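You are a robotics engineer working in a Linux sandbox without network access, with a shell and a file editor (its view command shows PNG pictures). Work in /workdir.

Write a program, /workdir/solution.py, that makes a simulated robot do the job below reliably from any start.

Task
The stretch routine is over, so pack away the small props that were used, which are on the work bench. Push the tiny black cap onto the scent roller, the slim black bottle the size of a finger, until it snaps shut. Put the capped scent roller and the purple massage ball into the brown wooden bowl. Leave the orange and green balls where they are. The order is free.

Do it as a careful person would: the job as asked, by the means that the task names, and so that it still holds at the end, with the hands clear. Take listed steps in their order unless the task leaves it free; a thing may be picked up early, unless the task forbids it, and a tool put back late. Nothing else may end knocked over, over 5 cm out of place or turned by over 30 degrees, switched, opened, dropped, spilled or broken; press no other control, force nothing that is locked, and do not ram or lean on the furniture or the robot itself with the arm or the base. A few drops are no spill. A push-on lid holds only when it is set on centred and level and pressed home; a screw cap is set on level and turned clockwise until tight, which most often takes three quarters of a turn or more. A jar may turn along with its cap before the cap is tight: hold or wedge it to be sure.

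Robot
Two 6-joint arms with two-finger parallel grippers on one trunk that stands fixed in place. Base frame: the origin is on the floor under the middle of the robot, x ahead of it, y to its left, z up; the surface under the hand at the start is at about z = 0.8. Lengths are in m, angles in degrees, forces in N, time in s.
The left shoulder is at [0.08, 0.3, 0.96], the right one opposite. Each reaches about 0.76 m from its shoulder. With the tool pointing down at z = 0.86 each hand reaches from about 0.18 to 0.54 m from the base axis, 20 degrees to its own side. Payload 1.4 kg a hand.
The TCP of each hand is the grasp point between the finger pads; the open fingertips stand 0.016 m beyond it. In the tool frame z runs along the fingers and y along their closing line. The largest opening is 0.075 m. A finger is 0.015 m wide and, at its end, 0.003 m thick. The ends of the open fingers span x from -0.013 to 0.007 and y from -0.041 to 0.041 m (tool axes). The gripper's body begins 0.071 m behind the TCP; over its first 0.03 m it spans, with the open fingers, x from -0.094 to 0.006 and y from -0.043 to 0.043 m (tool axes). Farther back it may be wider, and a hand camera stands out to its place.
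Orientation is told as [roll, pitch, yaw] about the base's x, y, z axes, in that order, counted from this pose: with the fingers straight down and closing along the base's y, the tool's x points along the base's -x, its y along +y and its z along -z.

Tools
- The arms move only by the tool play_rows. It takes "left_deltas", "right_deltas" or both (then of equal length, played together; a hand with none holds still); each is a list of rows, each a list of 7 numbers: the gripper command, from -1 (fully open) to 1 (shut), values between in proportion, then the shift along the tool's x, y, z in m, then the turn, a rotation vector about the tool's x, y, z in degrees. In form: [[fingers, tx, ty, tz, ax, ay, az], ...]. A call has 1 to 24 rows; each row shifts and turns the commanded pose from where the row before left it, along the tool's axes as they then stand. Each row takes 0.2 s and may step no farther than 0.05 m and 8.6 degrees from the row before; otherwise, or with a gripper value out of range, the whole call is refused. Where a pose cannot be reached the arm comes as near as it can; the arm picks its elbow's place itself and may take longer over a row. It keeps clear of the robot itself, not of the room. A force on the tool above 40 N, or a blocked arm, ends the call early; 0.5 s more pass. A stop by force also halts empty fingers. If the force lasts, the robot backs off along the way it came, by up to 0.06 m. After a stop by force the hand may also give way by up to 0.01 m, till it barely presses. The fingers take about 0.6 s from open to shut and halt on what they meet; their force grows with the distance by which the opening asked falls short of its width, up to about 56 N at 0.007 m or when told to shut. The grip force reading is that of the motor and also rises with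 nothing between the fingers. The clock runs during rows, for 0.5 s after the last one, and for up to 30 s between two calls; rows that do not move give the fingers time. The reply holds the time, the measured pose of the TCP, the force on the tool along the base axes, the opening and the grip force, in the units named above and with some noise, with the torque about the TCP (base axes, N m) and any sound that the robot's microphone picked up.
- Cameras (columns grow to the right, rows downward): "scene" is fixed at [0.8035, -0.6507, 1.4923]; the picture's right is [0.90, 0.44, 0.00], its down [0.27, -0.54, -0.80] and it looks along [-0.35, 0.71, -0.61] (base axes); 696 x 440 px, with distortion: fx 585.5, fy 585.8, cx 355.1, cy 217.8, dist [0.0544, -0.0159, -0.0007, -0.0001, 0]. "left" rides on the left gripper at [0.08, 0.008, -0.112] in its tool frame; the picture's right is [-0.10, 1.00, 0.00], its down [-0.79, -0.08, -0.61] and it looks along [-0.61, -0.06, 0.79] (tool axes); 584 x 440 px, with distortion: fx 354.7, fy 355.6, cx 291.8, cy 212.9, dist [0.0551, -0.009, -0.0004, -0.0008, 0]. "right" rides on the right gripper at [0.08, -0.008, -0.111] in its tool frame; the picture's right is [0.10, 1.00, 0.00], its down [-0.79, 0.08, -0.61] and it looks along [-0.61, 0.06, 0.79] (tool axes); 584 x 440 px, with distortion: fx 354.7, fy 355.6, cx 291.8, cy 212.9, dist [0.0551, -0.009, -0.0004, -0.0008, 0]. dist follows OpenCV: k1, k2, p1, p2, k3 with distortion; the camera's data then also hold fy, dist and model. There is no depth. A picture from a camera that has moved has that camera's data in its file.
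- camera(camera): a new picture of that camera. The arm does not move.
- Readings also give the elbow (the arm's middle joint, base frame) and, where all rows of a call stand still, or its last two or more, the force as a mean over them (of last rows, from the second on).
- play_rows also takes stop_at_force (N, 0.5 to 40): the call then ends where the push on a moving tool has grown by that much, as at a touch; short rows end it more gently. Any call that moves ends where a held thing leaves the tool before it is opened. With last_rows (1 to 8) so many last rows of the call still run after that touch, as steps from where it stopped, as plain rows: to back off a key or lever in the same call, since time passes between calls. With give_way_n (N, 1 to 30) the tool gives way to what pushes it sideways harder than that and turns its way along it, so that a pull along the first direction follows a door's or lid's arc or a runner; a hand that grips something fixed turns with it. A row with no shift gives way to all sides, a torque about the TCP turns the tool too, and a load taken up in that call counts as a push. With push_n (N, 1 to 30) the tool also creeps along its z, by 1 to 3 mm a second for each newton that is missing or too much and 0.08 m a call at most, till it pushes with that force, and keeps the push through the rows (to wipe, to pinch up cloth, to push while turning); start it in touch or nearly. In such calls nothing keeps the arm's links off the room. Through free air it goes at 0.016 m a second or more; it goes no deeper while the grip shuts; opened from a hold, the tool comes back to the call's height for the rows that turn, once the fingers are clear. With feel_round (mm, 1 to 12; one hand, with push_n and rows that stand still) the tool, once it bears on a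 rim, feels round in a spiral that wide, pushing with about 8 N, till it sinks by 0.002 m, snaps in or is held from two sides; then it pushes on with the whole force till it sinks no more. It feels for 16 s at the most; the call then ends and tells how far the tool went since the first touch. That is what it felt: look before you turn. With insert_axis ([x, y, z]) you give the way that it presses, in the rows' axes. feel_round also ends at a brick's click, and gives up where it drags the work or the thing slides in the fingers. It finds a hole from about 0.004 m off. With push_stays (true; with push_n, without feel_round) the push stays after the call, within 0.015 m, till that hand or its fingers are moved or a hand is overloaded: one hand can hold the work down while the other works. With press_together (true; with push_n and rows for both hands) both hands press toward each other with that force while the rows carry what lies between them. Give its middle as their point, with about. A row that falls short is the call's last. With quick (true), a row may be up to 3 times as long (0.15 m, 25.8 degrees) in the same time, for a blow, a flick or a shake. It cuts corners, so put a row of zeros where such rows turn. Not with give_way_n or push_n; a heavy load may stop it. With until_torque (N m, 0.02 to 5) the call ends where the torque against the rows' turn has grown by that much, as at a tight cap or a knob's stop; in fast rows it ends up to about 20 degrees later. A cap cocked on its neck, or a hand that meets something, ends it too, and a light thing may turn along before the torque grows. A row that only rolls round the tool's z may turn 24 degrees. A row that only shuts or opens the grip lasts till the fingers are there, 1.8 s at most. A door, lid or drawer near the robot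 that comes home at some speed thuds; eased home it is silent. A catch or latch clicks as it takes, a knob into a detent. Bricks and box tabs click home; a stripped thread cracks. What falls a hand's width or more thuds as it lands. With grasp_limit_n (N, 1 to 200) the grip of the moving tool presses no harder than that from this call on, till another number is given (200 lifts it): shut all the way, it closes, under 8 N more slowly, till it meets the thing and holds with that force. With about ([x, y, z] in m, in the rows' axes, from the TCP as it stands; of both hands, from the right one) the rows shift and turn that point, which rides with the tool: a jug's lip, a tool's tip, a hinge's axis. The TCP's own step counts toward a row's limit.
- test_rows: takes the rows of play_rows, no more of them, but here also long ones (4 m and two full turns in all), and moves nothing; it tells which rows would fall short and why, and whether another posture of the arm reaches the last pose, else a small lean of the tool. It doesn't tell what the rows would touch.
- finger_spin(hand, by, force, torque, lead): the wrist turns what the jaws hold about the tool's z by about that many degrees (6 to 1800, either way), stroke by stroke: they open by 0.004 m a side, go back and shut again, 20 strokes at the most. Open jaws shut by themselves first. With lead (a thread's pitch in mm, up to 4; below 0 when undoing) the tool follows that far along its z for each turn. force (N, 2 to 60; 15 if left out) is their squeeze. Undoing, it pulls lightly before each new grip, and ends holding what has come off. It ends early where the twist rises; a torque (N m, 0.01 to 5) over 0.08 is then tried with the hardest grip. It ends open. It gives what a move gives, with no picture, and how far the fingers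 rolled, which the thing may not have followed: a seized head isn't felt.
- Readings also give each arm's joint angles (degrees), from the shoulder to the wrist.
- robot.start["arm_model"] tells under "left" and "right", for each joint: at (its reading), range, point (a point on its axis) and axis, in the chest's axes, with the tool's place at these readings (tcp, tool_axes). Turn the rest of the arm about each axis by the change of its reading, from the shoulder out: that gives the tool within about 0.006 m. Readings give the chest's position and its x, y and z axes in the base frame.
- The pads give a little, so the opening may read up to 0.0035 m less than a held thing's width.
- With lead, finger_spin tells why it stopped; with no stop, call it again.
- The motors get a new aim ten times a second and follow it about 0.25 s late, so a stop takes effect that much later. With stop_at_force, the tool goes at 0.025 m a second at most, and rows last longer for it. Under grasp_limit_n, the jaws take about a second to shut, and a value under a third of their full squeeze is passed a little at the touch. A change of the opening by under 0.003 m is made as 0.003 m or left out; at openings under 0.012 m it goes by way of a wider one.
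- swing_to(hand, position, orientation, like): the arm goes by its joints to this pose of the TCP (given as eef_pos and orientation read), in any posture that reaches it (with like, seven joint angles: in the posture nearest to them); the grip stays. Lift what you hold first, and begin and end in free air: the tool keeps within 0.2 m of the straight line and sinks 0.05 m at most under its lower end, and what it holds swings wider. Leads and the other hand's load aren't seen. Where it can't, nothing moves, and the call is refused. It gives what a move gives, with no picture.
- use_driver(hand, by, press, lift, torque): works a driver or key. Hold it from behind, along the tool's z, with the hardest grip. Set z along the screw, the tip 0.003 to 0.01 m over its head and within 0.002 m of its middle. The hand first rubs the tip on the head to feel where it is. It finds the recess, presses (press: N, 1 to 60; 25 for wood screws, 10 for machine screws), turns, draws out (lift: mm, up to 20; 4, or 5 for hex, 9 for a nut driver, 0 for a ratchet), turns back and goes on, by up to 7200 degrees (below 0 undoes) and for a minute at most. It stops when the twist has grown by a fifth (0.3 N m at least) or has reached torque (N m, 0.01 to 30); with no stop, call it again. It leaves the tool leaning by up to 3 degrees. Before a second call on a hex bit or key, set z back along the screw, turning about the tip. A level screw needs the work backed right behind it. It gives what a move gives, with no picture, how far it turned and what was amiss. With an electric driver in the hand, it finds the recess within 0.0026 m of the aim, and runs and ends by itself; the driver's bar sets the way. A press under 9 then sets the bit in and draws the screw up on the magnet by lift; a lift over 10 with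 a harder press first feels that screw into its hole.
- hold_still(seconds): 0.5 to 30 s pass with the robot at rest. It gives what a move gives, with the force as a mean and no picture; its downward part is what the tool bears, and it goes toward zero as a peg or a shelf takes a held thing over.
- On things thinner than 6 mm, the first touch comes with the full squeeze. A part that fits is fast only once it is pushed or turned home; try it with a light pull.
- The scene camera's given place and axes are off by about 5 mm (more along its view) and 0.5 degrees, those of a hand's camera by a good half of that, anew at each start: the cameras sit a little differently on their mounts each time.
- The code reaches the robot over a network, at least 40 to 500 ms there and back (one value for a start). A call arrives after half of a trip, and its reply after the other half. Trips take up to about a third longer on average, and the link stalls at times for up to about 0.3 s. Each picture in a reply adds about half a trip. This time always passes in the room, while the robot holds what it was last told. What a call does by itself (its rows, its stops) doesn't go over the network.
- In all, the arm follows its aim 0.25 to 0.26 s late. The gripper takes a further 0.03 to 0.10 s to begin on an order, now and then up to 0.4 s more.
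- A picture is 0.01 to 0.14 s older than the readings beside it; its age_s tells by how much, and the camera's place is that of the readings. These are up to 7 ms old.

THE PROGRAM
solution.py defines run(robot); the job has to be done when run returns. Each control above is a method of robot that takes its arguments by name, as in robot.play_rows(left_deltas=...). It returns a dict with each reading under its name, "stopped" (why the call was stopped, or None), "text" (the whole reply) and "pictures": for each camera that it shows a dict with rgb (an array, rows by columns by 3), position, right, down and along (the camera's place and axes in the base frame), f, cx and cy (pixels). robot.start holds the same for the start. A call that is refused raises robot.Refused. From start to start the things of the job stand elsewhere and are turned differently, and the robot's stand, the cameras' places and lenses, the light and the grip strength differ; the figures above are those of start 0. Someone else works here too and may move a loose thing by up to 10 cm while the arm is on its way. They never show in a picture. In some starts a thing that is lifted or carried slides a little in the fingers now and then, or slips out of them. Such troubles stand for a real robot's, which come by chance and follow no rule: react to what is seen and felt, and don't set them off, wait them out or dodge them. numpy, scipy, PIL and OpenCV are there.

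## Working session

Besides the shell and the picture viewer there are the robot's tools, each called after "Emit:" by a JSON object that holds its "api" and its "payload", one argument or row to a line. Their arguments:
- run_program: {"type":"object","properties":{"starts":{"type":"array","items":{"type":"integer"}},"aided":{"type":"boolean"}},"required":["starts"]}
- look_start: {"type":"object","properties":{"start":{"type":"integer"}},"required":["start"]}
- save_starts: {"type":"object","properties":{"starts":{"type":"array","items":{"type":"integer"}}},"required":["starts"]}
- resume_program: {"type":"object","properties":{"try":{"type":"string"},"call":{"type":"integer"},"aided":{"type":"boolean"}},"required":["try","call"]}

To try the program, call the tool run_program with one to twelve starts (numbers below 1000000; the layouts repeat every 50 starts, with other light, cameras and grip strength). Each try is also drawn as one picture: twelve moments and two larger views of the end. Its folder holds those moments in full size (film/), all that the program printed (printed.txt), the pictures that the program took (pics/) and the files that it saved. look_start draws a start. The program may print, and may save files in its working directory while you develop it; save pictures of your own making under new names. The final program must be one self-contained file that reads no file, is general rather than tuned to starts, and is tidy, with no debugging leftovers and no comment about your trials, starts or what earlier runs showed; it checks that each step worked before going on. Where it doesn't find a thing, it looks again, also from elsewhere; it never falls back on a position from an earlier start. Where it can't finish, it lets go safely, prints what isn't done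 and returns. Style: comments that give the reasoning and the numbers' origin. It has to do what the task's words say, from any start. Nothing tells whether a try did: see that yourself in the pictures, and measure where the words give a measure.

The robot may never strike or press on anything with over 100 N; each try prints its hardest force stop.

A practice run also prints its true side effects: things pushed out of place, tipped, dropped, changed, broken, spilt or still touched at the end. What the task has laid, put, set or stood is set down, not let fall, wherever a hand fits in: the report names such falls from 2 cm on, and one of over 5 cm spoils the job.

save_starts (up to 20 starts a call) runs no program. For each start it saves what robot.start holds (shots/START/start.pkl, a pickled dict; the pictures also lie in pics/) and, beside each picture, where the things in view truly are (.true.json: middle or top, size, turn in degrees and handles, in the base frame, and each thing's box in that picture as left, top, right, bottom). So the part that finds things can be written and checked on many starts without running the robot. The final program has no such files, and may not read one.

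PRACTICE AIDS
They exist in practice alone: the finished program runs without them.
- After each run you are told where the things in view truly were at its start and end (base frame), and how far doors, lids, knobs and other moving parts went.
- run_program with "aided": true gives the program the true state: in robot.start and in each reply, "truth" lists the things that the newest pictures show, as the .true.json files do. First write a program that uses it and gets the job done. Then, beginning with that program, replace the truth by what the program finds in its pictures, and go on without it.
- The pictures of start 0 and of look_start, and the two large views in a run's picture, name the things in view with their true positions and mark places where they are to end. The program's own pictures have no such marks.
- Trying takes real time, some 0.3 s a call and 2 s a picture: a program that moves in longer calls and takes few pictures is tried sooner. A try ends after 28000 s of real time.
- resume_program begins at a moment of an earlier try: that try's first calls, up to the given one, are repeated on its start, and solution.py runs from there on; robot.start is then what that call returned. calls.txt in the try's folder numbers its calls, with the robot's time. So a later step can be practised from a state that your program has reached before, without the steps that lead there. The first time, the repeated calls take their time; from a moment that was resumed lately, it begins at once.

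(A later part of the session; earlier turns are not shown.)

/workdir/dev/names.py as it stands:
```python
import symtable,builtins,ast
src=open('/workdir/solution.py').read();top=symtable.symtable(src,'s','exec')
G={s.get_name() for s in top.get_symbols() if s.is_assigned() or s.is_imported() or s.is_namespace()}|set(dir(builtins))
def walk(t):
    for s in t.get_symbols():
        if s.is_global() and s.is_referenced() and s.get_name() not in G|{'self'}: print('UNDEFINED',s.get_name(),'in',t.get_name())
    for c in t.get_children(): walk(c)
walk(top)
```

```bash
cd /workdir && cat dev/build.sh && wc -l src/*.py && dev/build.sh && ls runs | tail -20 && free -m
```

```text
#!/bin/bash
# build.sh [final | extra.py]
cd /workdir
if [ "$1" = final ]; then cat src/*.py | grep -v '# DEV$' > solution.py; else cat src/*.py $1 dev/wrap.py > solution.py; fi
python3 -c "compile(open('solution.py').read(),'s','exec')"
python3 dev/names.py
  216 src/10_head.py
  221 src/20_shot.py
  241 src/30_survey.py
  162 src/40_rods.py
   81 src/50_round.py
  210 src/55_plan.py
  180 src/60_arm.py
  520 src/70_job.py
 1831 total
027_start16
027_start21
027_start4
027_start7
028_start21
028_start22
028_start25
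028_start28
029_start105
029_start15
029_start19
029_start26
029_start29
029_start30
029_start31
029_start34
029_start35
029_start36
029_start37
x29_start38
               total        used        free      shared  buff/cache   available
Mem:            3984         357        3346          13         505        3626
Swap:              0           0           0
```

```bash
cd /workdir && cat src/70_job.py
```

```text
# ---------------------------------------------------------------- the job

class Job:
    """Decides each step from what was last seen, so that any mishap only costs another round."""

    MIDDLE = np.array([0.46, -0.09, BENCH_Z])   # within easy reach of both arms

    def __init__(self, robot):
        self.robot = robot
        self.arms = [Arm(robot, side) for side in ("left", "right")]
        self.parked = set()
        self.rods = [CAP, ROLLER]
        self.things = {}
        self.packed = set()
        self.front = 0.5    # the bench surely reaches this near to the robot
        self.push_limit = 4.0   # the most awkward push that is made without moving the roller
        self.notice_scene(robot.start["pictures"]["scene"])

    # -- seeing

    def in_bowl(self, thing):
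        bowl = self.things.get(BOWL)
        return bowl and flat_distance(thing.centre, bowl.centre) < 0.062 + thing.kind.radius

    def notice(self, shot):
        """Note where a shot shows the things that no hand holds, and return those."""
        held = [arm.held.kind for arm in self.arms if arm.held]
        seen = {BOWL: find_bowl(shot, self.things.get(BOWL)),
                BALL: None if BALL in held else find_ball(shot)}
        seen |= find_rods(shot, [kind for kind in self.rods if kind not in held], self.things)
        # A far and grazing view tells too little of the distance.
        sight = 0.25 + 3 * (shot.origin[2] - BENCH_Z)
        seen = {kind: thing for kind, thing in seen.items()
                if thing and flat_distance(thing.centre, shot.origin) < sight}
        self.things |= seen
        if BOWL in seen:
            self.packed -= {kind for kind, thing in seen.items() if not self.in_bowl(thing)}
        trace_seen(seen)  # DEV
        return seen

    def notice_scene(self, picture=None):
        self.scene = Shot(picture or self.robot.camera(camera="scene")["pictures"]["scene"])
        for arm in self.arms:
            position, axes = arm.pose
            self.scene.hide(position + 1.1 * arm.bulk() @ axes.T)
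        return self.notice(self.scene)

    def look(self, arm):
        if arm.seen is None:
            shot = arm.look()
            if arm.held:
                self.check_hold(arm)
                shot.hide(arm.held.carried_to(*arm.pose).surface())
            arm.seen = self.notice(shot)
            # The rug before the bench has the wood's colour, but under a thing there is bench.
            self.front = min([self.front] + [thing.centre[0] for thing in arm.seen.values()])
        return arm.seen

    def view(self, arm, point, aside=0.0):
        """Look at a point from above and before it, with the hand `aside` to its left."""
        heading, distance = arm.heading(point), flat_distance(point, arm.base)
        # The camera looks 38 degrees ahead of the fingers; leaning them gains reach.
        pitch = np.interp(distance, [0.5, 0.8], np.radians([0, 25]))
        radius = np.interp(distance, [0.3, 0.5, 0.8], [0.22, 0.41, 0.53])
        position = at_height(arm.base + radius * level(heading + aside / distance), 0.14)
        self.travel(arm, position, attitude(heading + aside / distance, pitch),
                    None if arm.held else FULL_GAP)
        return self.look(arm)

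    def locate(self, arm, kind):
        """Measure a thing with this arm's camera, searching for it if need be."""
        trace('locate', arm.side, kind.name)  # DEV

        def in_view():
            # A held thing blocks the middle of the picture.
            for aside in [0.09, -0.09] if arm.held else [0.0, 0.1, -0.1]:
                if kind in self.things and kind in self.view(arm, self.things[kind].centre, aside):
                    return True
                self.notice_scene()
                if kind not in self.things:
                    break
            return False

        if in_view():
            return self.things[kind]
        likely = self.things.pop(kind).centre if kind in self.things else self.MIDDLE
        unseen = grid(np.arange(0.3, 0.85, 0.02), np.arange(-0.4, 0.4, 0.02), 0.0).reshape(-1, 3)
        unseen = unseen[flat_distance(unseen, arm.base) < 0.78]
        for _ in range(20):
            if not len(unseen):
                break
            spot = unseen[flat_distance(unseen, likely).argmin()]
            if kind in self.view(arm, spot) and in_view():
                return self.things[kind]
            bare = sample(arm.shot.bench, arm.shot.project(unseen[:, None] + 0.015 * level(circle(4))))
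            near = np.linalg.norm(unseen - arm.shot.origin, axis=1) < 0.42
            unseen = unseen[~(bare.all(axis=1) & near) & (flat_distance(unseen, spot) > 0.045)]
        self.things.pop(kind, None)
        raise Setback(f"the {kind.name} is nowhere to be seen")

    def check_hold(self, arm):
        """Follow a held thing as it slides or swivels between the fingers."""
        kind = arm.held.kind
        if not arm.holds:
            raise Setback(f"the {kind.name} slipped out")
        position, axes = arm.pose
        before = after = arm.held.carried_to(position, axes)
        if kind is BALL:
            # Its distance from the camera is vague, so only a shift across the view counts.
            ball = find_ball(arm.shot, (position, axes)) or before
            view = unit(ball.centre - arm.shot.origin)
            if np.linalg.norm(np.cross(ball.centre - before.centre, view)) > 0.004:
                after = ball
        else:
            freedom = np.zeros((3, 6))
            freedom[:2, :3] = 0.005 * before.axis, 0.001 * np.cross(before.axis, axes[:, 1])
            freedom[2, 3:] = 0.05 * axes[:, 1]
            rod, on_edges = fit_rod(arm.shot, before, freedom, (24, 16, 10, 6, 3, 2, 2))
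            if on_edges > max(0.85, fit_rod(arm.shot, before, 0.1 * freedom)[1] + 0.12):
                after = rod
        if after is not before: trace('  SLID', (after.seen_from(position, axes).centre - arm.held.centre) * 1e3)  # DEV
        arm.held = after.seen_from(position, axes)
        trace_held(arm)  # DEV
        if kind is CAP and np.linalg.norm(after.centre - before.centre) > 0.003:
            raise Setback("the cap slid in the fingers")

    # -- moving

    def relief(self, arm, *without):
        held = [other.held.kind for other in self.arms if other.held]
        return Relief([thing for kind, thing in self.things.items()
                       if kind not in (*without, *held)], arm.viewpoints())

    def other(self, arm):
        return self.arms[arm is self.arms[0]]

    def nearest_arm(self, *kinds):
        places = [self.things[kind].centre for kind in kinds if kind in self.things]
        return min(self.arms, key=lambda arm: flat_distance(places or self.MIDDLE, arm.base).max())

    def park(self, arm):
        if arm not in self.parked:
            outward = 0.5 * np.sign(arm.base[1])
            self._go(arm, at_height(arm.base + 0.28 * level(outward), 0.15),
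                     attitude(outward, 0.0), FULL_GAP)
            self.parked.add(arm)

    def travel(self, arm, position, axes, opening=None):
        self.park(self.other(arm))
        self.parked.discard(arm)
        self._go(arm, position, axes, opening)

    def _go(self, arm, position, axes, opening):
        """Rise, swing over by the joints and come straight down on a pose.

        An empty hand stays above all props; a load is carried no higher than it must be.
        """
        start, start_axes = arm.pose
        first, last = arm.joints, arm.joints_for(position, axes)[0]
        steps = 2 + int(max(flat_distance(start, position) / 0.02,
                            np.abs(last - first).max() / 0.1))
        positions, attitudes = (np.array(column) for column in zip(
            *[arm.pose_at(q) for q in np.linspace(first, last, steps)]))
        points = arm.bulk()
        needed = positions[:, 2] + 0.022 + self.relief(arm).intrusion(positions, attitudes,
                                                                      points)[:, -1]
        if not arm.held and flat_distance(start, position) > 0.03:
            needed = np.maximum(needed, BENCH_Z + 0.085 - (attitudes[:, 2] @ points.T).min(axis=1))
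        # Start to climb early, as the arm cuts corners.
        apart = flat_distance(positions[:, None], positions)
        positions[:, 2] = np.maximum(positions[:, 2],
                                     (needed - np.maximum(apart - 0.02, 0.0)).max(axis=1))
        if positions[0, 2] > start[2] + 0.003:
            arm.rise(positions[0, 2] - start[2], speed=0.07)
        if opening is not None:
            arm.opening = opening
        arm.move(*zip(positions[1:], attitudes[1:]), speed=0.16 if arm.held else 0.22)
        if np.linalg.norm(positions[-1] - position) > 0.003:
            arm.move((position, axes), speed=0.07)

    def approach(self, arm, kind, planner, heights):
        """Come down to the pose that `planner` finds at a thing, by way of these heights over it.

        The thing is measured anew before each step down. If it has been moved, all starts
        over. Returns the plan as last corrected, or None if the planner has none.
        """
        seen, before = self.look(arm), None
        for _ in range(5):
            thing = now = seen.get(kind) or self.locate(arm, kind)
            # What had vanished and is found unmoved was only hidden, and may be so again.
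            hidden = (before and kind not in seen
                      and flat_distance(thing.centre, before.centre) < 0.005)
            before = thing
            plan = planner(thing)
            trace('approach', arm.side, kind.name, plan and (plan.position * 1e3, plan.cost))  # DEV
            if not plan:
                return None
            self.travel(arm, plan.position + UP * heights[0], plan.axes,
                        None if arm.held else open_gap(plan.width))
            for height in heights[1:]:
                seen = self.look(arm)
                now = seen.get(kind, now if hidden else None)
                if (not now or flat_distance(now.centre, thing.centre) > 0.008
                        or now.axis @ thing.axis < 0.95):
                    break
                position = plan.position + now.centre - thing.centre
                arm.move((position + UP * height, plan.axes), speed=0.04)
            else:
                return plan._replace(position=position)
        raise Setback(f"the {kind.name} was not where it had seemed to be")

    # -- handling

    def pick(self, arm, kind, onward=lambda held: 0.0):
        """Take hold of a thing. False if this arm has no grasp that suits `onward`."""
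        def planner(thing):
            return plan_grasp(arm, self.relief(arm, kind), thing, onward)

        grasp = self.approach(arm, kind, planner, (0.07 if kind is BALL else 0.04, 0.006, 0.0))
        if not grasp:
            return False
        # The cap must not slip under the push; the others only have their weight to bear.
        arm.set_gap(grasp.width + 0.005)
        arm.set_gap(0.0, grasp_limit_n=45 if kind is CAP else 30)
        trace('closed', arm.gap)  # DEV
        if not 1.5 * kind.radius < arm.gap < 2 * kind.radius + 0.003:
            raise Setback(f"the fingers missed the {kind.name}")
        thing = self.things[kind].squared(grasp.axes[:, 1])
        shot = arm.look()
        if kind is not BALL:
            thing = fit_rod(shot, thing)[0]
        arm.held = thing.seen_from(*arm.pose)
        trace('held', arm.held.centre * 1e3, arm.held.axis)  # DEV
        trace_held(arm)  # DEV
        return True

    def let_go(self, arm):
        """Open the fingers a little and lift them straight off."""
        if arm.held:
            self.things[arm.held.kind] = arm.held.carried_to(*arm.pose).settled()
            trace_held(arm)  # DEV
        arm.held = None
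        arm.set_gap(release_gap(max(arm.gap, 2 * ROD_RADIUS)))
        position, axes = arm.pose
        lowest = position[2] + (hand_points(arm.gap) @ axes[2]).min()
        arm.rise(max(BENCH_Z + 0.085 - lowest, 0.0))

    def free_spots(self, arm, kind):
        """Bare spots of bench, the best first: near the middle, roomy and in easy reach."""
        relief = self.relief(arm, kind)
        bare = relief.bare | (sample(self.scene.bench, self.scene.project(Relief.CELLS)) > 0)
        bare = cv2.morphologyEx(bare.astype(np.uint8), cv2.MORPH_CLOSE, np.ones((15, 15)))
        room = cv2.distanceTransform(bare * (relief.layers[0] == 0), cv2.DIST_L2, 3)
        spots, room = Relief.CELLS[::10, ::10], room[::10, ::10] * Relief.CELL
        good = (room > 0.045) & (spots[..., 0] > self.front)
        costs = (flat_distance(spots, self.MIDDLE) + 2 * np.maximum(0.1 - room, 0.0)
                 + 5 * np.maximum(flat_distance(spots, arm.base) - 0.46, 0.0))
        if not good.any():
            raise Setback("there is no bare spot on the bench")
        return spots[good][np.argsort(costs[good])]

    def set_down(self, arm, spot):
        """Put the held thing on a spot of the bench, upright if it is a rod that can be stood.

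        A rod that cannot is laid with its top to the robot, as it can be raised from there.
        """
        relief = self.relief(arm)
        standing = arm.held.kind is not BALL and plan_stand(arm, relief, arm.held, [spot])
        plan = standing or plan_lay(arm, relief, arm.held, [spot], -level(arm.heading(spot)))
        if not plan:
            raise Setback(f"there is no room to set the {arm.held.kind.name} down")
        self.travel(arm, plan.position + 0.016 * UP, plan.axes)
        for height in (0.004, -0.001):
            self.look(arm)
            axes = upright(arm.held, plan.axes) if standing else plan.axes
            lowest = (arm.held.surface() @ axes[2]).min()
            arm.move((at_height(arm.pose[0], height - lowest), axes), speed=0.03)
        self.look(arm)  # DEV
        self.let_go(arm)

    def relocate(self, arm, kind, spot):
        """Take a thing to a spot, by a grasp that lets a rod be stood there if there is one."""
        trace('relocate', kind.name, spot)  # DEV
        thing = self.locate(arm, kind)
        if kind is not CAPPED and not thing.stands:
            # Which end is the top only shows from some sides.
            for aside in (0.13, -0.13):
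                self.view(arm, thing.centre, aside)
        relief = self.relief(arm, kind)

        def onward(held):
            if kind is BALL:
                return 0.0
            standing = plan_stand(arm, relief, held, [spot])
            # Failing that, it can only be laid flat if it is held across the fingers.
            return min(cost_of(standing), 25 + 20 * held.axis[2] ** 2)

        if not self.pick(arm, kind, onward):
            raise Setback(f"the {kind.name} is out of reach")
        self.set_down(arm, spot)

    def free_hands(self):
        for arm in self.arms:
            if arm.holds:
                self.set_down(arm, self.free_spots(arm, arm.held.kind)[0])
            elif arm.opening == 0:
                self.let_go(arm)

    def packing_costs(self, arm):
        """A function that tells what it costs this arm to lay a thing so held into the bowl."""
        bowl, known = self.things.get(BOWL), {}

        def cost(held):
            if held.kind is BALL or not bowl:
                return 0.0
            hold = tuple(np.round(np.r_[held.axis * 20, held.centre * 400]))
            if hold not in known:
                known[hold] = cost_of(plan_pack(arm, Relief([bowl], []), held, bowl))
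            return known[hold]

        return cost

    def handover_spot(self, arm, kind):
        """A spot from which the other arm can take a thing to the bowl."""
        taker, relief = self.other(arm), self.relief(arm, kind)
        spots, onward = self.free_spots(arm, kind)[:60:2], self.packing_costs(taker)
        costs = [cost_of(plan_grasp(taker, relief, Thing.standing(kind, spot), onward))
                 + 0.1 * rank + (cost_of(plan_stand(arm, relief, arm.held, [spot]))
                                 if arm.held else 0.0)
                 for rank, spot in enumerate(spots)]
        trace('handover', np.array(costs), spots[np.argmin(costs)])  # DEV
        return spots[np.argmin(costs)]

    # -- capping

    def cap_roller(self):
        """Cap the roller, or else take one step that makes that possible."""
        arm = self.nearest_arm(CAP, ROLLER)
        roller, cap = self.locate(arm, ROLLER), self.locate(arm, CAP)
        relief = self.relief(arm, CAP, ROLLER)

        def push_cost(held, place=roller.centre):
            # The soft wrist pushes straight only while the cap is right under it, which is
            # at a lean of 10 degrees. At much more it would flick the roller away.
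            lean = np.degrees(np.arctan2(-held.axis[0], -held.axis[2]))
            if abs(lean - 10) > 11:
                return np.inf
            # A centimetre of reach is kept in hand for what the next pictures may correct.
            top = at_height(place + 0.01 * level(arm.heading(place)), ROLLER.length)
            return ((lean - 10) / 10) ** 2 + cost_of(plan_stand(arm, relief, held, [top]))

        in_hand = Thing(CAP, [0.0, 0.0, 0.012], UP @ attitude(0.0, np.radians(15)))
        if not roller.stands or push_cost(in_hand) > self.push_limit:
            spots = self.free_spots(arm, ROLLER)[:60]
            costs = np.array([push_cost(in_hand, spot) for spot in spots])
            best = np.argmin(costs + 0.05 * np.arange(len(spots)))
            # Where no spot is handy, the best one has to do.
            self.push_limit = max(self.push_limit, 1.5 * costs[best])
            self.relocate(arm, ROLLER, spots[best])
        elif not (cap.erect and self.pick(arm, CAP, push_cost)):
            self.relocate(arm, CAP, self.free_spots(arm, CAP)[0])
        elif any(self.seat_cap(arm) and self.press_cap(arm) for _ in range(5)):
            self.set_down(arm, self.handover_spot(arm, CAPPED))
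        else:
            raise Setback("the cap would not go on")

    def seat_cap(self, arm):
        """Lower the held cap over the roller's neck. False if it came to rest on top of it."""
        def planner(roller):
            return roller.stands and plan_stand(arm, self.relief(arm, ROLLER), arm.held,
                                                [roller.top])

        def off():
            roller = self.look(arm).get(ROLLER)
            miss = roller and arm.held.carried_to(*arm.pose).foot - roller.top
            trace('  off', roller and miss * 1e3)  # DEV
            return miss

        def aim(height, speed):
            axes = upright(arm.held, plan.axes)
            arm.move((self.things[ROLLER].top + UP * height - axes @ arm.held.foot, axes),
                     speed=speed)

        hover = NECK.length + 0.004
        plan = self.approach(arm, ROLLER, planner, (0.025, hover))
        if not plan:
            raise Setback("the roller cannot be capped where it is")
        for _ in range(5):
            miss = off()
            if miss is None or np.linalg.norm(miss[:2]) > 0.008:
                return False
            if np.linalg.norm(miss[:2]) < 0.0008:
                break
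            aim(hover, 0.02)
        for height in (0.004, 0.0):
            aim(height, 0.01)
            miss = off()
            if miss is None or np.linalg.norm(miss[:2]) > 0.008:
                break
            if miss[2] < 0.0035:
                return True
        arm.rise(0.012)
        return False

    def press_cap(self, arm):
        """Push the seated cap home; True if the roller then hangs from it."""
        rest = arm.joints
        seat, axes, jacobian = arm.chain.forward(rest)
        sink = (jacobian[:3] + np.cross(jacobian[3:].T, axes @ arm.held.foot).T)[2]
        for force in range(4, 37, 4):
            arm.play([rest - force * sink / arm.STIFFNESS] * 3)
            trace('  press', force, arm.push, (arm.chain.forward(arm.joints)[0] - arm.chain.forward(rest)[0]) * 1e3, tr('roller cap')[2:], tr('scent roller')[2:3])  # DEV
            # A hand that wanders is tipping the roller, which would shoot out under more force.
            if ("snap" in str(arm.reply.get("heard"))
                    or flat_distance(arm.chain.forward(arm.joints)[0], seat) > 0.0045):
                break
        arm.play([rest - part * force * sink / arm.STIFFNESS for part in (0.75, 0.5, 0.25, 0, 0)])
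        self.look(arm)  # DEV
        arm.rise(0.014, speed=0.03)
        shot = arm.look()
        cap = arm.held.carried_to(*arm.pose)
        capped = Thing(CAPPED, cap.centre - cap.axis * ROLLER.length / 2, cap.axis)
        capped, hanging = fit_rod(shot, capped, np.diag([0.002] * 3 + [0.03] * 3))
        _, standing = fit_rod(shot, self.things[ROLLER])
        trace('  lifted', hanging, standing, tr('roller cap'), tr('scent roller'))  # DEV
        if hanging < 0.4 or standing > hanging:
            return False
        arm.held = capped.seen_from(*arm.pose)
        self.rods = [CAPPED]
        self.things = {kind: self.things[kind] for kind in (BALL, BOWL) if kind in self.things}
        self.things[CAPPED] = capped
        return True

    # -- packing

    def lay_into_bowl(self, arm, bowl):
        self.things[BOWL] = bowl
        for attempt in range(5):
            if attempt:
                bowl = self.locate(arm, BOWL)
            plan = plan_pack(arm, self.relief(arm), arm.held, bowl)
            trace('approach', arm.side, 'bowl', plan and (plan.position * 1e3, plan.cost))  # DEV
            if not plan:
                break
            self.travel(arm, plan.position + 0.07 * UP, plan.axes)
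            # From here the load hides much of the bowl and the view may be flat, so this look
            # only tells whether the bowl has been moved. In doubt it is measured once more.
            now = self.look(arm).get(BOWL)
            moved = flat_distance(now.centre, bowl.centre) if now else 0.01
            if moved > (0.045 if attempt else 0.008):
                continue
            arm.move((plan.position, plan.axes), speed=0.04)
            self.look(arm)
            if arm.pose[0][2] < plan.position[2] + 0.015:
                self.let_go(arm)
                return
            trace('BLOCKED')  # DEV
            # Held up on the way down: whatever is in the bowl already must be right there.
            for kind in self.packed:
                self.things[kind] = Thing.standing(kind, arm.held.carried_to(*arm.pose).centre)
        raise Setback(f"the {arm.held.kind.name} could not be brought down into the bowl")

    def pack(self, kind):
        """Put a thing into the bowl, or else bring it to where the bowl's arm can take it."""
        arm = self.nearest_arm(BOWL)
        bowl = self.locate(arm, BOWL)
        if not self.in_bowl(self.locate(arm, kind)):
            if not self.pick(arm, kind, self.packing_costs(arm)):
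                helper = self.other(arm)
                self.relocate(helper, kind, self.handover_spot(helper, kind))
                return
            self.lay_into_bowl(arm, bowl)
            # Were the thing outside the bowl, this would show it; inside, the wall may hide it.
            self.locate(arm, BOWL)
        if self.in_bowl(self.things[kind]):
            self.packed.add(kind)

    def left_to_do(self):
        return [kind for kind in (self.rods[0], BALL) if kind not in self.packed]

    def work_on(self, kind):
        self.free_hands()
        if kind is CAP:
            self.cap_roller()
        else:
            self.pack(kind)

    def withdraw(self):
        self.free_hands()
        for arm in self.arms:
            self.park(arm)


def run(robot):
    job = Job(robot)

    def attempt(step, *arguments):
        try:
            step(*arguments)
            return True
        except (Setback, robot.Refused) as trouble:
            trace('SETBACK', trouble)  # DEV
            print(f"Setback: {trouble}.")
            return False

    setbacks = Counter()
    for _ in range(30):
        to_do = [kind for kind in job.left_to_do() if setbacks[kind] < 6]
        trace('ROUND', [kind.name for kind in to_do])  # DEV
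        if not to_do:
            break
        # The ball goes in last, where it is out of the hand's way, unless the rest is stuck.
        kind = min(to_do, key=lambda kind: setbacks[kind] // 3)
        setbacks[kind] += not attempt(job.work_on, kind)
    if not any(attempt(job.withdraw) for _ in range(3)):
        for arm in job.arms:
            attempt(job.let_go, arm)
    for kind in job.left_to_do():
        print("Not done: the scent roller is neither capped nor in the bowl." if kind is CAP
              else f"Not done: the {kind.name} is not in the bowl.")
```

Emit:
{"api": "run_program", "payload": {
  "starts": [38,24,11,32,18,9,39,33],
  "aided": true
}}

```text
start 38: the program ran to its end; ended at 213 s after 119 calls; force stops 0; side effects: none; picture: runs/030_start38/film.png
truly, at the start (base frame, m): scent roller middle [0.542, -0.197, 0.824], turned 15.0 degrees; massage ball middle [0.465, -0.059, 0.831], turned 3.0 degrees; ball bowl middle [0.482, 0.122, 0.828], turned 120.0 degrees; add key middle [0.531, -0.355, 0.859], slid to -0.0 (shut 0.0, open 0.002); roller cap middle [0.4, -0.17, 0.81], turned 0.0 degrees; hold timer middle [0.525, -0.395, 0.829], turned -90.0 degrees; strap ring middle [0.497, -0.495, 0.802], turned 0.0 degrees; sponge middle [0.625, -0.375, 0.816]; yoga block middle [0.615, 0.435, 0.838], turned -9.0 degrees; stretch strap middle [0.681, -0.549, 0.819], its own corners [[0.518, -0.515, 0.802], [0.711, -0.57, 0.801], [0.711, -0.57, 0.841], [0.518, -0.475, 0.802]], 21% lying open
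truly, at the end (base frame, m): scent roller middle [0.46, 0.147, 0.813], turned 136.0 degrees; massage ball middle [0.524, 0.11, 0.837], turned 73.0 degrees; ball bowl middle [0.482, 0.122, 0.828], turned 120.0 degrees; clear key middle [0.531, -0.435, 0.859], slid to -0.0 (shut 0.0, open 0.002); strap ring middle [0.497, -0.495, 0.802], turned 0.0 degrees; hold timer middle [0.525, -0.395, 0.829], turned -90.0 degrees; yoga block middle [0.615, 0.435, 0.838], turned -9.0 degrees; sponge middle [0.625, -0.375, 0.816]; roller cap middle [0.44, 0.126, 0.813], turned 136.0 degrees; stretch strap middle [0.681, -0.549, 0.819], its own corners [[0.518, -0.515, 0.802], [0.711, -0.57, 0.801], [0.711, -0.57, 0.841], [0.518, -0.475, 0.802]], 21% lying open; right bench drawer middle [0.45, -0.747, 0.668], slid to 0.0 (shut 0.0, open 0.36); resistance band middle [0.626, -0.704, 0.802], its own corners [[0.497, -0.785, 0.8], [0.69, -0.745, 0.805], [0.684, -0.628, 0.803], [0.491, -0.667, 0.8]], 29% lying open
truly, parts that move: add key slides from 0 (shut) to 2 (open) mm: -0 at the start, -0 to -0 on the way, -0 at the end; clear key slides from 0 (shut) to 2 (open) mm: -0 at the start, -0 to -0 on the way, -0 at the end; start key slides from 0 (shut) to 2 (open) mm: -0 at the start, -0 to -0 on the way, -0 at the end; mat spray trigger turns from 0 (shut) to 20 (open) degrees: -0 at the start, -0 to -0 on the way, -0 at the end; right bench drawer slides from 0 (shut) to 360 (open) mm: 0 at the start, 0 to 0 on the way, 0 at the end

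start 24: the program ran to its end; ended at 226 s after 119 calls; force stops 0; side effects: massage ball purple is still touched; picture: runs/030_start24/film.png
truly, at the start (base frame, m): scent roller middle [0.618, -0.211, 0.824], turned -8.0 degrees; massage ball middle [0.532, -0.012, 0.831], turned 174.0 degrees; ball bowl middle [0.792, 0.096, 0.828], turned -2.0 degrees; roller cap middle [0.5, -0.22, 0.81], turned 0.0 degrees; add key middle [0.631, -0.405, 0.859], slid to -0.0 (shut 0.0, open 0.002); hold timer middle [0.625, -0.445, 0.829], turned -90.0 degrees; start key middle [0.631, -0.445, 0.859], slid to -0.0 (shut 0.0, open 0.002); clear key middle [0.631, -0.485, 0.859], slid to -0.0 (shut 0.0, open 0.002); strap ring middle [0.597, -0.545, 0.802], turned 0.0 degrees; yoga block middle [0.715, 0.385, 0.838], turned -9.0 degrees; sponge middle [0.725, -0.425, 0.816]; mat spray trigger middle [0.81, -0.419, 0.98], turned to -0.0 degrees (shut 0.0, open 20.0)
truly, at the end (base frame, m): scent roller middle [0.836, 0.107, 0.813], turned -156.0 degrees; massage ball middle [0.746, 0.107, 0.854], turned -168.0 degrees; ball bowl middle [0.792, 0.096, 0.828], turned -2.0 degrees; roller cap middle [0.824, 0.133, 0.813], turned -156.0 degrees; yoga block middle [0.715, 0.385, 0.838], turned -9.0 degrees; middle bench drawer middle [0.55, -0.05, 0.668], slid to 0.0 (shut 0.0, open 0.36); start key middle [0.631, -0.445, 0.859], slid to -0.0 (shut 0.0, open 0.002); add key middle [0.631, -0.405, 0.859], slid to -0.0 (shut 0.0, open 0.002); hold timer middle [0.625, -0.445, 0.829], turned -90.0 degrees; clear key middle [0.631, -0.485, 0.859], slid to -0.0 (shut 0.0, open 0.002); massage ball middle [1.042, -0.07, 0.831], turned 0.0 degrees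; strap ring middle [0.597, -0.545, 0.802], turned 0.0 degrees; yoga block middle [0.972, 0.388, 0.838], turned 84.0 degrees; massage ball middle [1.042, -0.19, 0.831], turned 0.0 degrees; sponge middle [0.725, -0.425, 0.816]
truly, parts that move: add key slides from 0 (shut) to 2 (open) mm: -0 at the start, -0 to -0 on the way, -0 at the end; start key slides from 0 (shut) to 2 (open) mm: -0 at the start, -0 to -0 on the way, -0 at the end; clear key slides from 0 (shut) to 2 (open) mm: -0 at the start, -0 to -0 on the way, -0 at the end; mat spray trigger turns from 0 (shut) to 20 (open) degrees: -0 at the start, -0 to -0 on the way, -0 at the end; middle bench drawer slides from 0 (shut) to 360 (open) mm: 0 at the start, 0 to 0 on the way, 0 at the end
CRASH

start 11: the program ran to its end; ended at 161 s after 93 calls; force stops 0; side effects: none; picture: runs/030_start11/film.png
truly, at the start (base frame, m): scent roller middle [0.422, -0.17, 0.824], turned 0.0 degrees; massage ball middle [0.475, -0.031, 0.831], turned 173.0 degrees; ball bowl middle [0.422, 0.18, 0.828], turned 0.0 degrees; roller cap middle [0.45, -0.17, 0.81], turned 0.0 degrees; add key middle [0.581, -0.355, 0.859], slid to -0.0 (shut 0.0, open 0.002); start key middle [0.581, -0.395, 0.859], slid to -0.0 (shut 0.0, open 0.002); hold timer middle [0.575, -0.395, 0.829], turned -90.0 degrees; strap ring middle [0.547, -0.495, 0.802], turned 0.0 degrees; sponge middle [0.675, -0.375, 0.816]; yoga block middle [0.665, 0.435, 0.838], turned -9.0 degrees; stretch strap middle [0.731, -0.549, 0.819], its own corners [[0.568, -0.515, 0.802], [0.761, -0.57, 0.801], [0.761, -0.57, 0.841], [0.568, -0.475, 0.802]], 21% lying open; massage ball middle [0.802, -0.14, 0.831], turned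 0.0 degrees
truly, at the end (base frame, m): scent roller middle [0.398, 0.145, 0.813], turned -100.0 degrees; massage ball middle [0.397, 0.21, 0.837], turned 158.0 degrees; ball bowl middle [0.422, 0.18, 0.828], turned 0.0 degrees; strap ring middle [0.547, -0.495, 0.802], turned 0.0 degrees; start key middle [0.581, -0.395, 0.859], slid to -0.0 (shut 0.0, open 0.002); hold timer middle [0.575, -0.395, 0.829], turned -90.0 degrees; add key middle [0.581, -0.355, 0.859], slid to -0.0 (shut 0.0, open 0.002); roller cap middle [0.426, 0.14, 0.813], turned -100.0 degrees; yoga block middle [0.665, 0.435, 0.838], turned -9.0 degrees; sponge middle [0.675, -0.375, 0.816]
truly, parts that move: add key slides from 0 (shut) to 2 (open) mm: -0 at the start, -0 to -0 on the way, -0 at the end; start key slides from 0 (shut) to 2 (open) mm: -0 at the start, -0 to -0 on the way, -0 at the end; middle bench drawer slides from 0 (shut) to 360 (open) mm: 0 at the start, 0 to 0 on the way, 0 at the end; clear key slides from 0 (shut) to 2 (open) mm: -0 at the start, -0 to -0 on the way, -0 at the end

start 32: the program ran to its end; ended at 281 s after 138 calls; force stops 0; side effects: none; picture: runs/030_start32/film.png
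truly, at the start (base frame, m): scent roller middle [0.653, -0.244, 0.824], turned -98.0 degrees; massage ball middle [0.428, -0.16, 0.831], turned -114.0 degrees; ball bowl middle [0.571, 0.107, 0.828], turned 18.0 degrees; roller cap middle [0.45, -0.22, 0.81], turned 0.0 degrees; add key middle [0.581, -0.405, 0.859], slid to -0.0 (shut 0.0, open 0.002); start key middle [0.581, -0.445, 0.859], slid to -0.0 (shut 0.0, open 0.002); hold timer middle [0.575, -0.445, 0.829], turned -90.0 degrees; clear key middle [0.581, -0.485, 0.859], slid to -0.0 (shut 0.0, open 0.002); yoga block middle [0.665, 0.385, 0.838], turned -9.0 degrees; strap ring middle [0.547, -0.545, 0.802], turned 0.0 degrees; sponge middle [0.675, -0.425, 0.816]; middle bench drawer middle [0.5, -0.05, 0.668], slid to 0.0 (shut 0.0, open 0.36); mat spray trigger middle [0.76, -0.419, 0.98], turned to -0.0 degrees (shut 0.0, open 20.0); mat spray middle [0.79, -0.415, 0.912], turned 8.0 degrees
truly, at the end (base frame, m): scent roller middle [0.591, 0.097, 0.813], turned 71.0 degrees; massage ball middle [0.533, 0.126, 0.837], turned -86.0 degrees; ball bowl middle [0.571, 0.107, 0.828], turned 18.0 degrees; start key middle [0.581, -0.445, 0.859], slid to -0.0 (shut 0.0, open 0.002); add key middle [0.581, -0.405, 0.859], slid to -0.0 (shut 0.0, open 0.002); clear key middle [0.581, -0.485, 0.859], slid to -0.0 (shut 0.0, open 0.002); hold timer middle [0.575, -0.445, 0.829], turned -90.0 degrees; strap ring middle [0.547, -0.545, 0.802], turned 0.0 degrees; yoga block middle [0.665, 0.385, 0.838], turned -9.0 degrees; sponge middle [0.675, -0.425, 0.816]
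truly, parts that move: add key slides from 0 (shut) to 2 (open) mm: -0 at the start, -0 to -0 on the way, -0 at the end; start key slides from 0 (shut) to 2 (open) mm: -0 at the start, -0 to -0 on the way, -0 at the end; clear key slides from 0 (shut) to 2 (open) mm: -0 at the start, -0 to -0 on the way, -0 at the end; middle bench drawer slides from 0 (shut) to 360 (open) mm: 0 at the start, 0 to 0 on the way, 0 at the end; mat spray trigger turns from 0 (shut) to 20 (open) degrees: -0 at the start, -0 to -0 on the way, -0 at the end; left bench drawer slides from 0 (shut) to 360 (open) mm: 0 at the start, 0 to 0 on the way, 0 at the end

start 18: the program ran to its end; ended at 227 s after 128 calls; force stops 0; side effects: none; picture: runs/030_start18/film.png
truly, at the start (base frame, m): scent roller middle [0.669, -0.009, 0.824], turned 64.0 degrees; massage ball middle [0.44, 0.103, 0.831], turned 49.0 degrees; ball bowl middle [0.746, 0.225, 0.828], turned -118.0 degrees; strap ring middle [0.647, -0.395, 0.802], turned 0.0 degrees; hold timer middle [0.675, -0.295, 0.829], turned -90.0 degrees; roller cap middle [0.55, -0.07, 0.81], turned 0.0 degrees; middle bench drawer middle [0.6, 0.1, 0.668], slid to 0.0 (shut 0.0, open 0.36); yoga block middle [0.765, 0.535, 0.838], turned -9.0 degrees
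truly, at the end (base frame, m): scent roller middle [0.774, 0.253, 0.813], turned 83.0 degrees; massage ball middle [0.734, 0.225, 0.837], turned 99.0 degrees; ball bowl middle [0.746, 0.225, 0.828], turned -118.0 degrees; start key middle [0.681, -0.295, 0.859], slid to -0.0 (shut 0.0, open 0.002); hold timer middle [0.675, -0.295, 0.829], turned -90.0 degrees; add key middle [0.681, -0.255, 0.859], slid to -0.0 (shut 0.0, open 0.002)
truly, parts that move: middle bench drawer slides from 0 (shut) to 360 (open) mm: 0 at the start, 0 to 0 on the way, 0 at the end; add key slides from 0 (shut) to 2 (open) mm: -0 at the start, -0 to -0 on the way, -0 at the end; start key slides from 0 (shut) to 2 (open) mm: -0 at the start, -0 to -0 on the way, -0 at the end

start 9: the program ran to its end; ended at 257 s after 125 calls; force stops 0; side effects: none; picture: runs/030_start9/film.png
truly, at the start (base frame, m): scent roller middle [0.677, -0.167, 0.824], turned -176.0 degrees; massage ball middle [0.419, 0.014, 0.831], turned -99.0 degrees; ball bowl middle [0.731, 0.143, 0.828], turned 140.0 degrees; roller cap middle [0.5, -0.17, 0.81], turned 0.0 degrees; add key middle [0.631, -0.355, 0.859], slid to -0.0 (shut 0.0, open 0.002); hold timer middle [0.625, -0.395, 0.829], turned -90.0 degrees; start key middle [0.631, -0.395, 0.859], slid to -0.0 (shut 0.0, open 0.002); clear key middle [0.631, -0.435, 0.859], slid to -0.0 (shut 0.0, open 0.002); strap ring middle [0.597, -0.495, 0.802], turned 0.0 degrees; sponge middle [0.725, -0.375, 0.816]; yoga block middle [0.715, 0.435, 0.838], turned -9.0 degrees; mat spray trigger middle [0.81, -0.369, 0.98], turned to -0.0 degrees (shut 0.0, open 20.0)
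truly, at the end (base frame, m): scent roller middle [0.744, 0.142, 0.813], turned 97.0 degrees; massage ball middle [0.746, 0.174, 0.837], turned -17.0 degrees; ball bowl middle [0.731, 0.143, 0.828], turned 140.0 degrees; strap ring middle [0.597, -0.495, 0.802], turned 0.0 degrees; clear key middle [0.631, -0.435, 0.859], slid to -0.0 (shut 0.0, open 0.002); start key middle [0.631, -0.395, 0.859], slid to -0.0 (shut 0.0, open 0.002); hold timer middle [0.625, -0.395, 0.829], turned -90.0 degrees; add key middle [0.631, -0.355, 0.859], slid to -0.0 (shut 0.0, open 0.002); yoga block middle [0.715, 0.435, 0.838], turned -9.0 degrees; sponge middle [0.725, -0.375, 0.816]
truly, parts that move: add key slides from 0 (shut) to 2 (open) mm: -0 at the start, -0 to -0 on the way, -0 at the end; start key slides from 0 (shut) to 2 (open) mm: -0 at the start, -0 to -0 on the way, -0 at the end; clear key slides from 0 (shut) to 2 (open) mm: -0 at the start, -0 to -0 on the way, -0 at the end; mat spray trigger turns from 0 (shut) to 20 (open) degrees: -0 at the start, -0 to -0 on the way, -0 at the end; middle bench drawer slides from 0 (shut) to 360 (open) mm: 0 at the start, 0 to 0 on the way, 0 at the end

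start 39: the program ran to its end; ended at 330 s after 147 calls; force stops 0; side effects: none; picture: runs/030_start39/film.png
truly, at the start (base frame, m): scent roller middle [0.695, -0.221, 0.824], turned 100.0 degrees; massage ball middle [0.677, -0.045, 0.831], turned 79.0 degrees; ball bowl middle [0.649, 0.131, 0.828], turned -13.0 degrees; roller cap middle [0.5, -0.22, 0.81], turned 0.0 degrees; hold timer middle [0.625, -0.445, 0.829], turned -90.0 degrees; strap ring middle [0.597, -0.545, 0.802], turned 0.0 degrees; yoga block middle [0.715, 0.385, 0.838], turned -9.0 degrees
truly, at the end (base frame, m): scent roller middle [0.661, 0.104, 0.813], turned 163.0 degrees; massage ball middle [0.639, 0.133, 0.837], turned -101.0 degrees; ball bowl middle [0.649, 0.131, 0.828], turned -13.0 degrees; hold timer middle [0.625, -0.445, 0.829], turned -90.0 degrees; clear key middle [0.631, -0.485, 0.859], slid to -0.0 (shut 0.0, open 0.002); strap ring middle [0.597, -0.545, 0.802], turned 0.0 degrees; yoga block middle [0.715, 0.385, 0.838], turned -9.0 degrees; sponge middle [0.725, -0.425, 0.816]
truly, parts that move: add key slides from 0 (shut) to 2 (open) mm: -0 at the start, -0 to -0 on the way, -0 at the end; mat spray trigger turns from 0 (shut) to 20 (open) degrees: -0 at the start, -0 to -0 on the way, -0 at the end; start key slides from 0 (shut) to 2 (open) mm: -0 at the start, -0 to -0 on the way, -0 at the end; clear key slides from 0 (shut) to 2 (open) mm: -0 at the start, -0 to -0 on the way, -0 at the end; middle bench drawer slides from 0 (shut) to 360 (open) mm: 0 at the start, 0 to 0 on the way, 0 at the end

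start 33: the program ran to its end; ended at 288 s after 145 calls; force stops 0; side effects: none; picture: runs/030_start33/film.png
truly, at the start (base frame, m): scent roller middle [0.64, -0.174, 0.824], turned -31.0 degrees; massage ball middle [0.664, -0.042, 0.831], turned 167.0 degrees; ball bowl middle [0.699, 0.163, 0.828], turned 53.0 degrees; roller cap middle [0.45, -0.17, 0.81], turned 0.0 degrees; hold timer middle [0.575, -0.395, 0.829], turned -90.0 degrees; strap ring middle [0.547, -0.495, 0.802], turned 0.0 degrees; yoga block middle [0.665, 0.435, 0.838], turned -9.0 degrees; stretch strap middle [0.731, -0.549, 0.819], its own corners [[0.568, -0.515, 0.802], [0.761, -0.57, 0.801], [0.761, -0.57, 0.841], [0.568, -0.475, 0.802]], 21% lying open
truly, at the end (base frame, m): scent roller middle [0.718, 0.154, 0.813], turned 77.0 degrees; massage ball middle [0.659, 0.18, 0.837], turned -169.0 degrees; ball bowl middle [0.699, 0.163, 0.828], turned 53.0 degrees; strap ring middle [0.547, -0.495, 0.802], turned 0.0 degrees; hold timer middle [0.575, -0.395, 0.829], turned -90.0 degrees; yoga block middle [0.665, 0.435, 0.838], turned -9.0 degrees
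truly, parts that move: add key slides from 0 (shut) to 2 (open) mm: -0 at the start, -0 to -0 on the way, -0 at the end; clear key slides from 0 (shut) to 2 (open) mm: -0 at the start, -0 to -0 on the way, -0 at the end; start key slides from 0 (shut) to 2 (open) mm: -0 at the start, -0 to -0 on the way, -0 at the end; mat spray trigger turns from 0 (shut) to 20 (open) degrees: -0 at the start, -0 to -0 on the way, -0 at the end
Setback: the purple ball was not where it had seemed to be.
```

```bash
cd /workdir && tail -30 runs/030_start24/printed.txt; tail -40 runs/030_start24/log.txt | cut -c1-220
```

```text
CRASH
  File "solution.py", line 1871, in run
    try: _run(_Proxy(robot))
         ~~~~^^^^^^^^^^^^^^^
  File "solution.py", line 1825, in run
    setbacks[kind] += not attempt(job.work_on, kind)
                          ~~~~~~~^^^^^^^^^^^^^^^^^^^
  File "solution.py", line 1810, in attempt
    step(*arguments)
    ~~~~^^^^^^^^^^^^
  File "solution.py", line 1797, in work_on
    self.pack(kind)
    ~~~~~~~~~^^^^^^
  File "solution.py", line 1783, in pack
    self.lay_into_bowl(arm, bowl)
    ~~~~~~~~~~~~~~~~~~^^^^^^^^^^^
  File "solution.py", line 1764, in lay_into_bowl
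    self.look(arm)
    ~~~~~~~~~^^^^^
  File "solution.py", line 1365, in look
    arm.seen = self.notice(shot)
               ~~~~~~~~~~~^^^^^^
  File "solution.py", line 1341, in notice
    seen |= find_rods(shot, [kind for kind in self.rods if kind not in held], self.things)
            ~~~~~~~~~^^^^^^^^^^^^^^^^^^^^^^^^^^^^^^^^^^^^^^^^^^^^^^^^^^^^^^^^^^^^^^^^^^^^^
  File "solution.py", line 800, in find_rods
    matches += rods_on_blobs(shot, kinds)
  File "solution.py", line 787, in rods_on_blobs
    if wood_around(shot, guess) > 0.3:
       ~~~~~~~~~~~^^^^^^^^^^^^^
  File "solution.py", line 770, in wood_around
    red, yellow, value = (sample(image, shot.project(points))
    ^^^^^^^^^^^^^^^^^^
  File "solution.py", line 770, in <genexpr>
    red, yellow, value = (sample(image, shot.project(points))
                          ~~~~~~^^^^^^^^^^^^^^^^^^^^^^^^^^^^^
  File "solution.py", line 226, in sample
    values = cv2.remap(image, where.reshape(-1, where.shape[-2], 2), None, cv2.INTER_LINEAR,
                              ~~~~~~~~~~~~~^^^^^^^^^^^^^^^^^^^^^^^^
ValueError: cannot reshape array of size 0 into shape (0,2)
```

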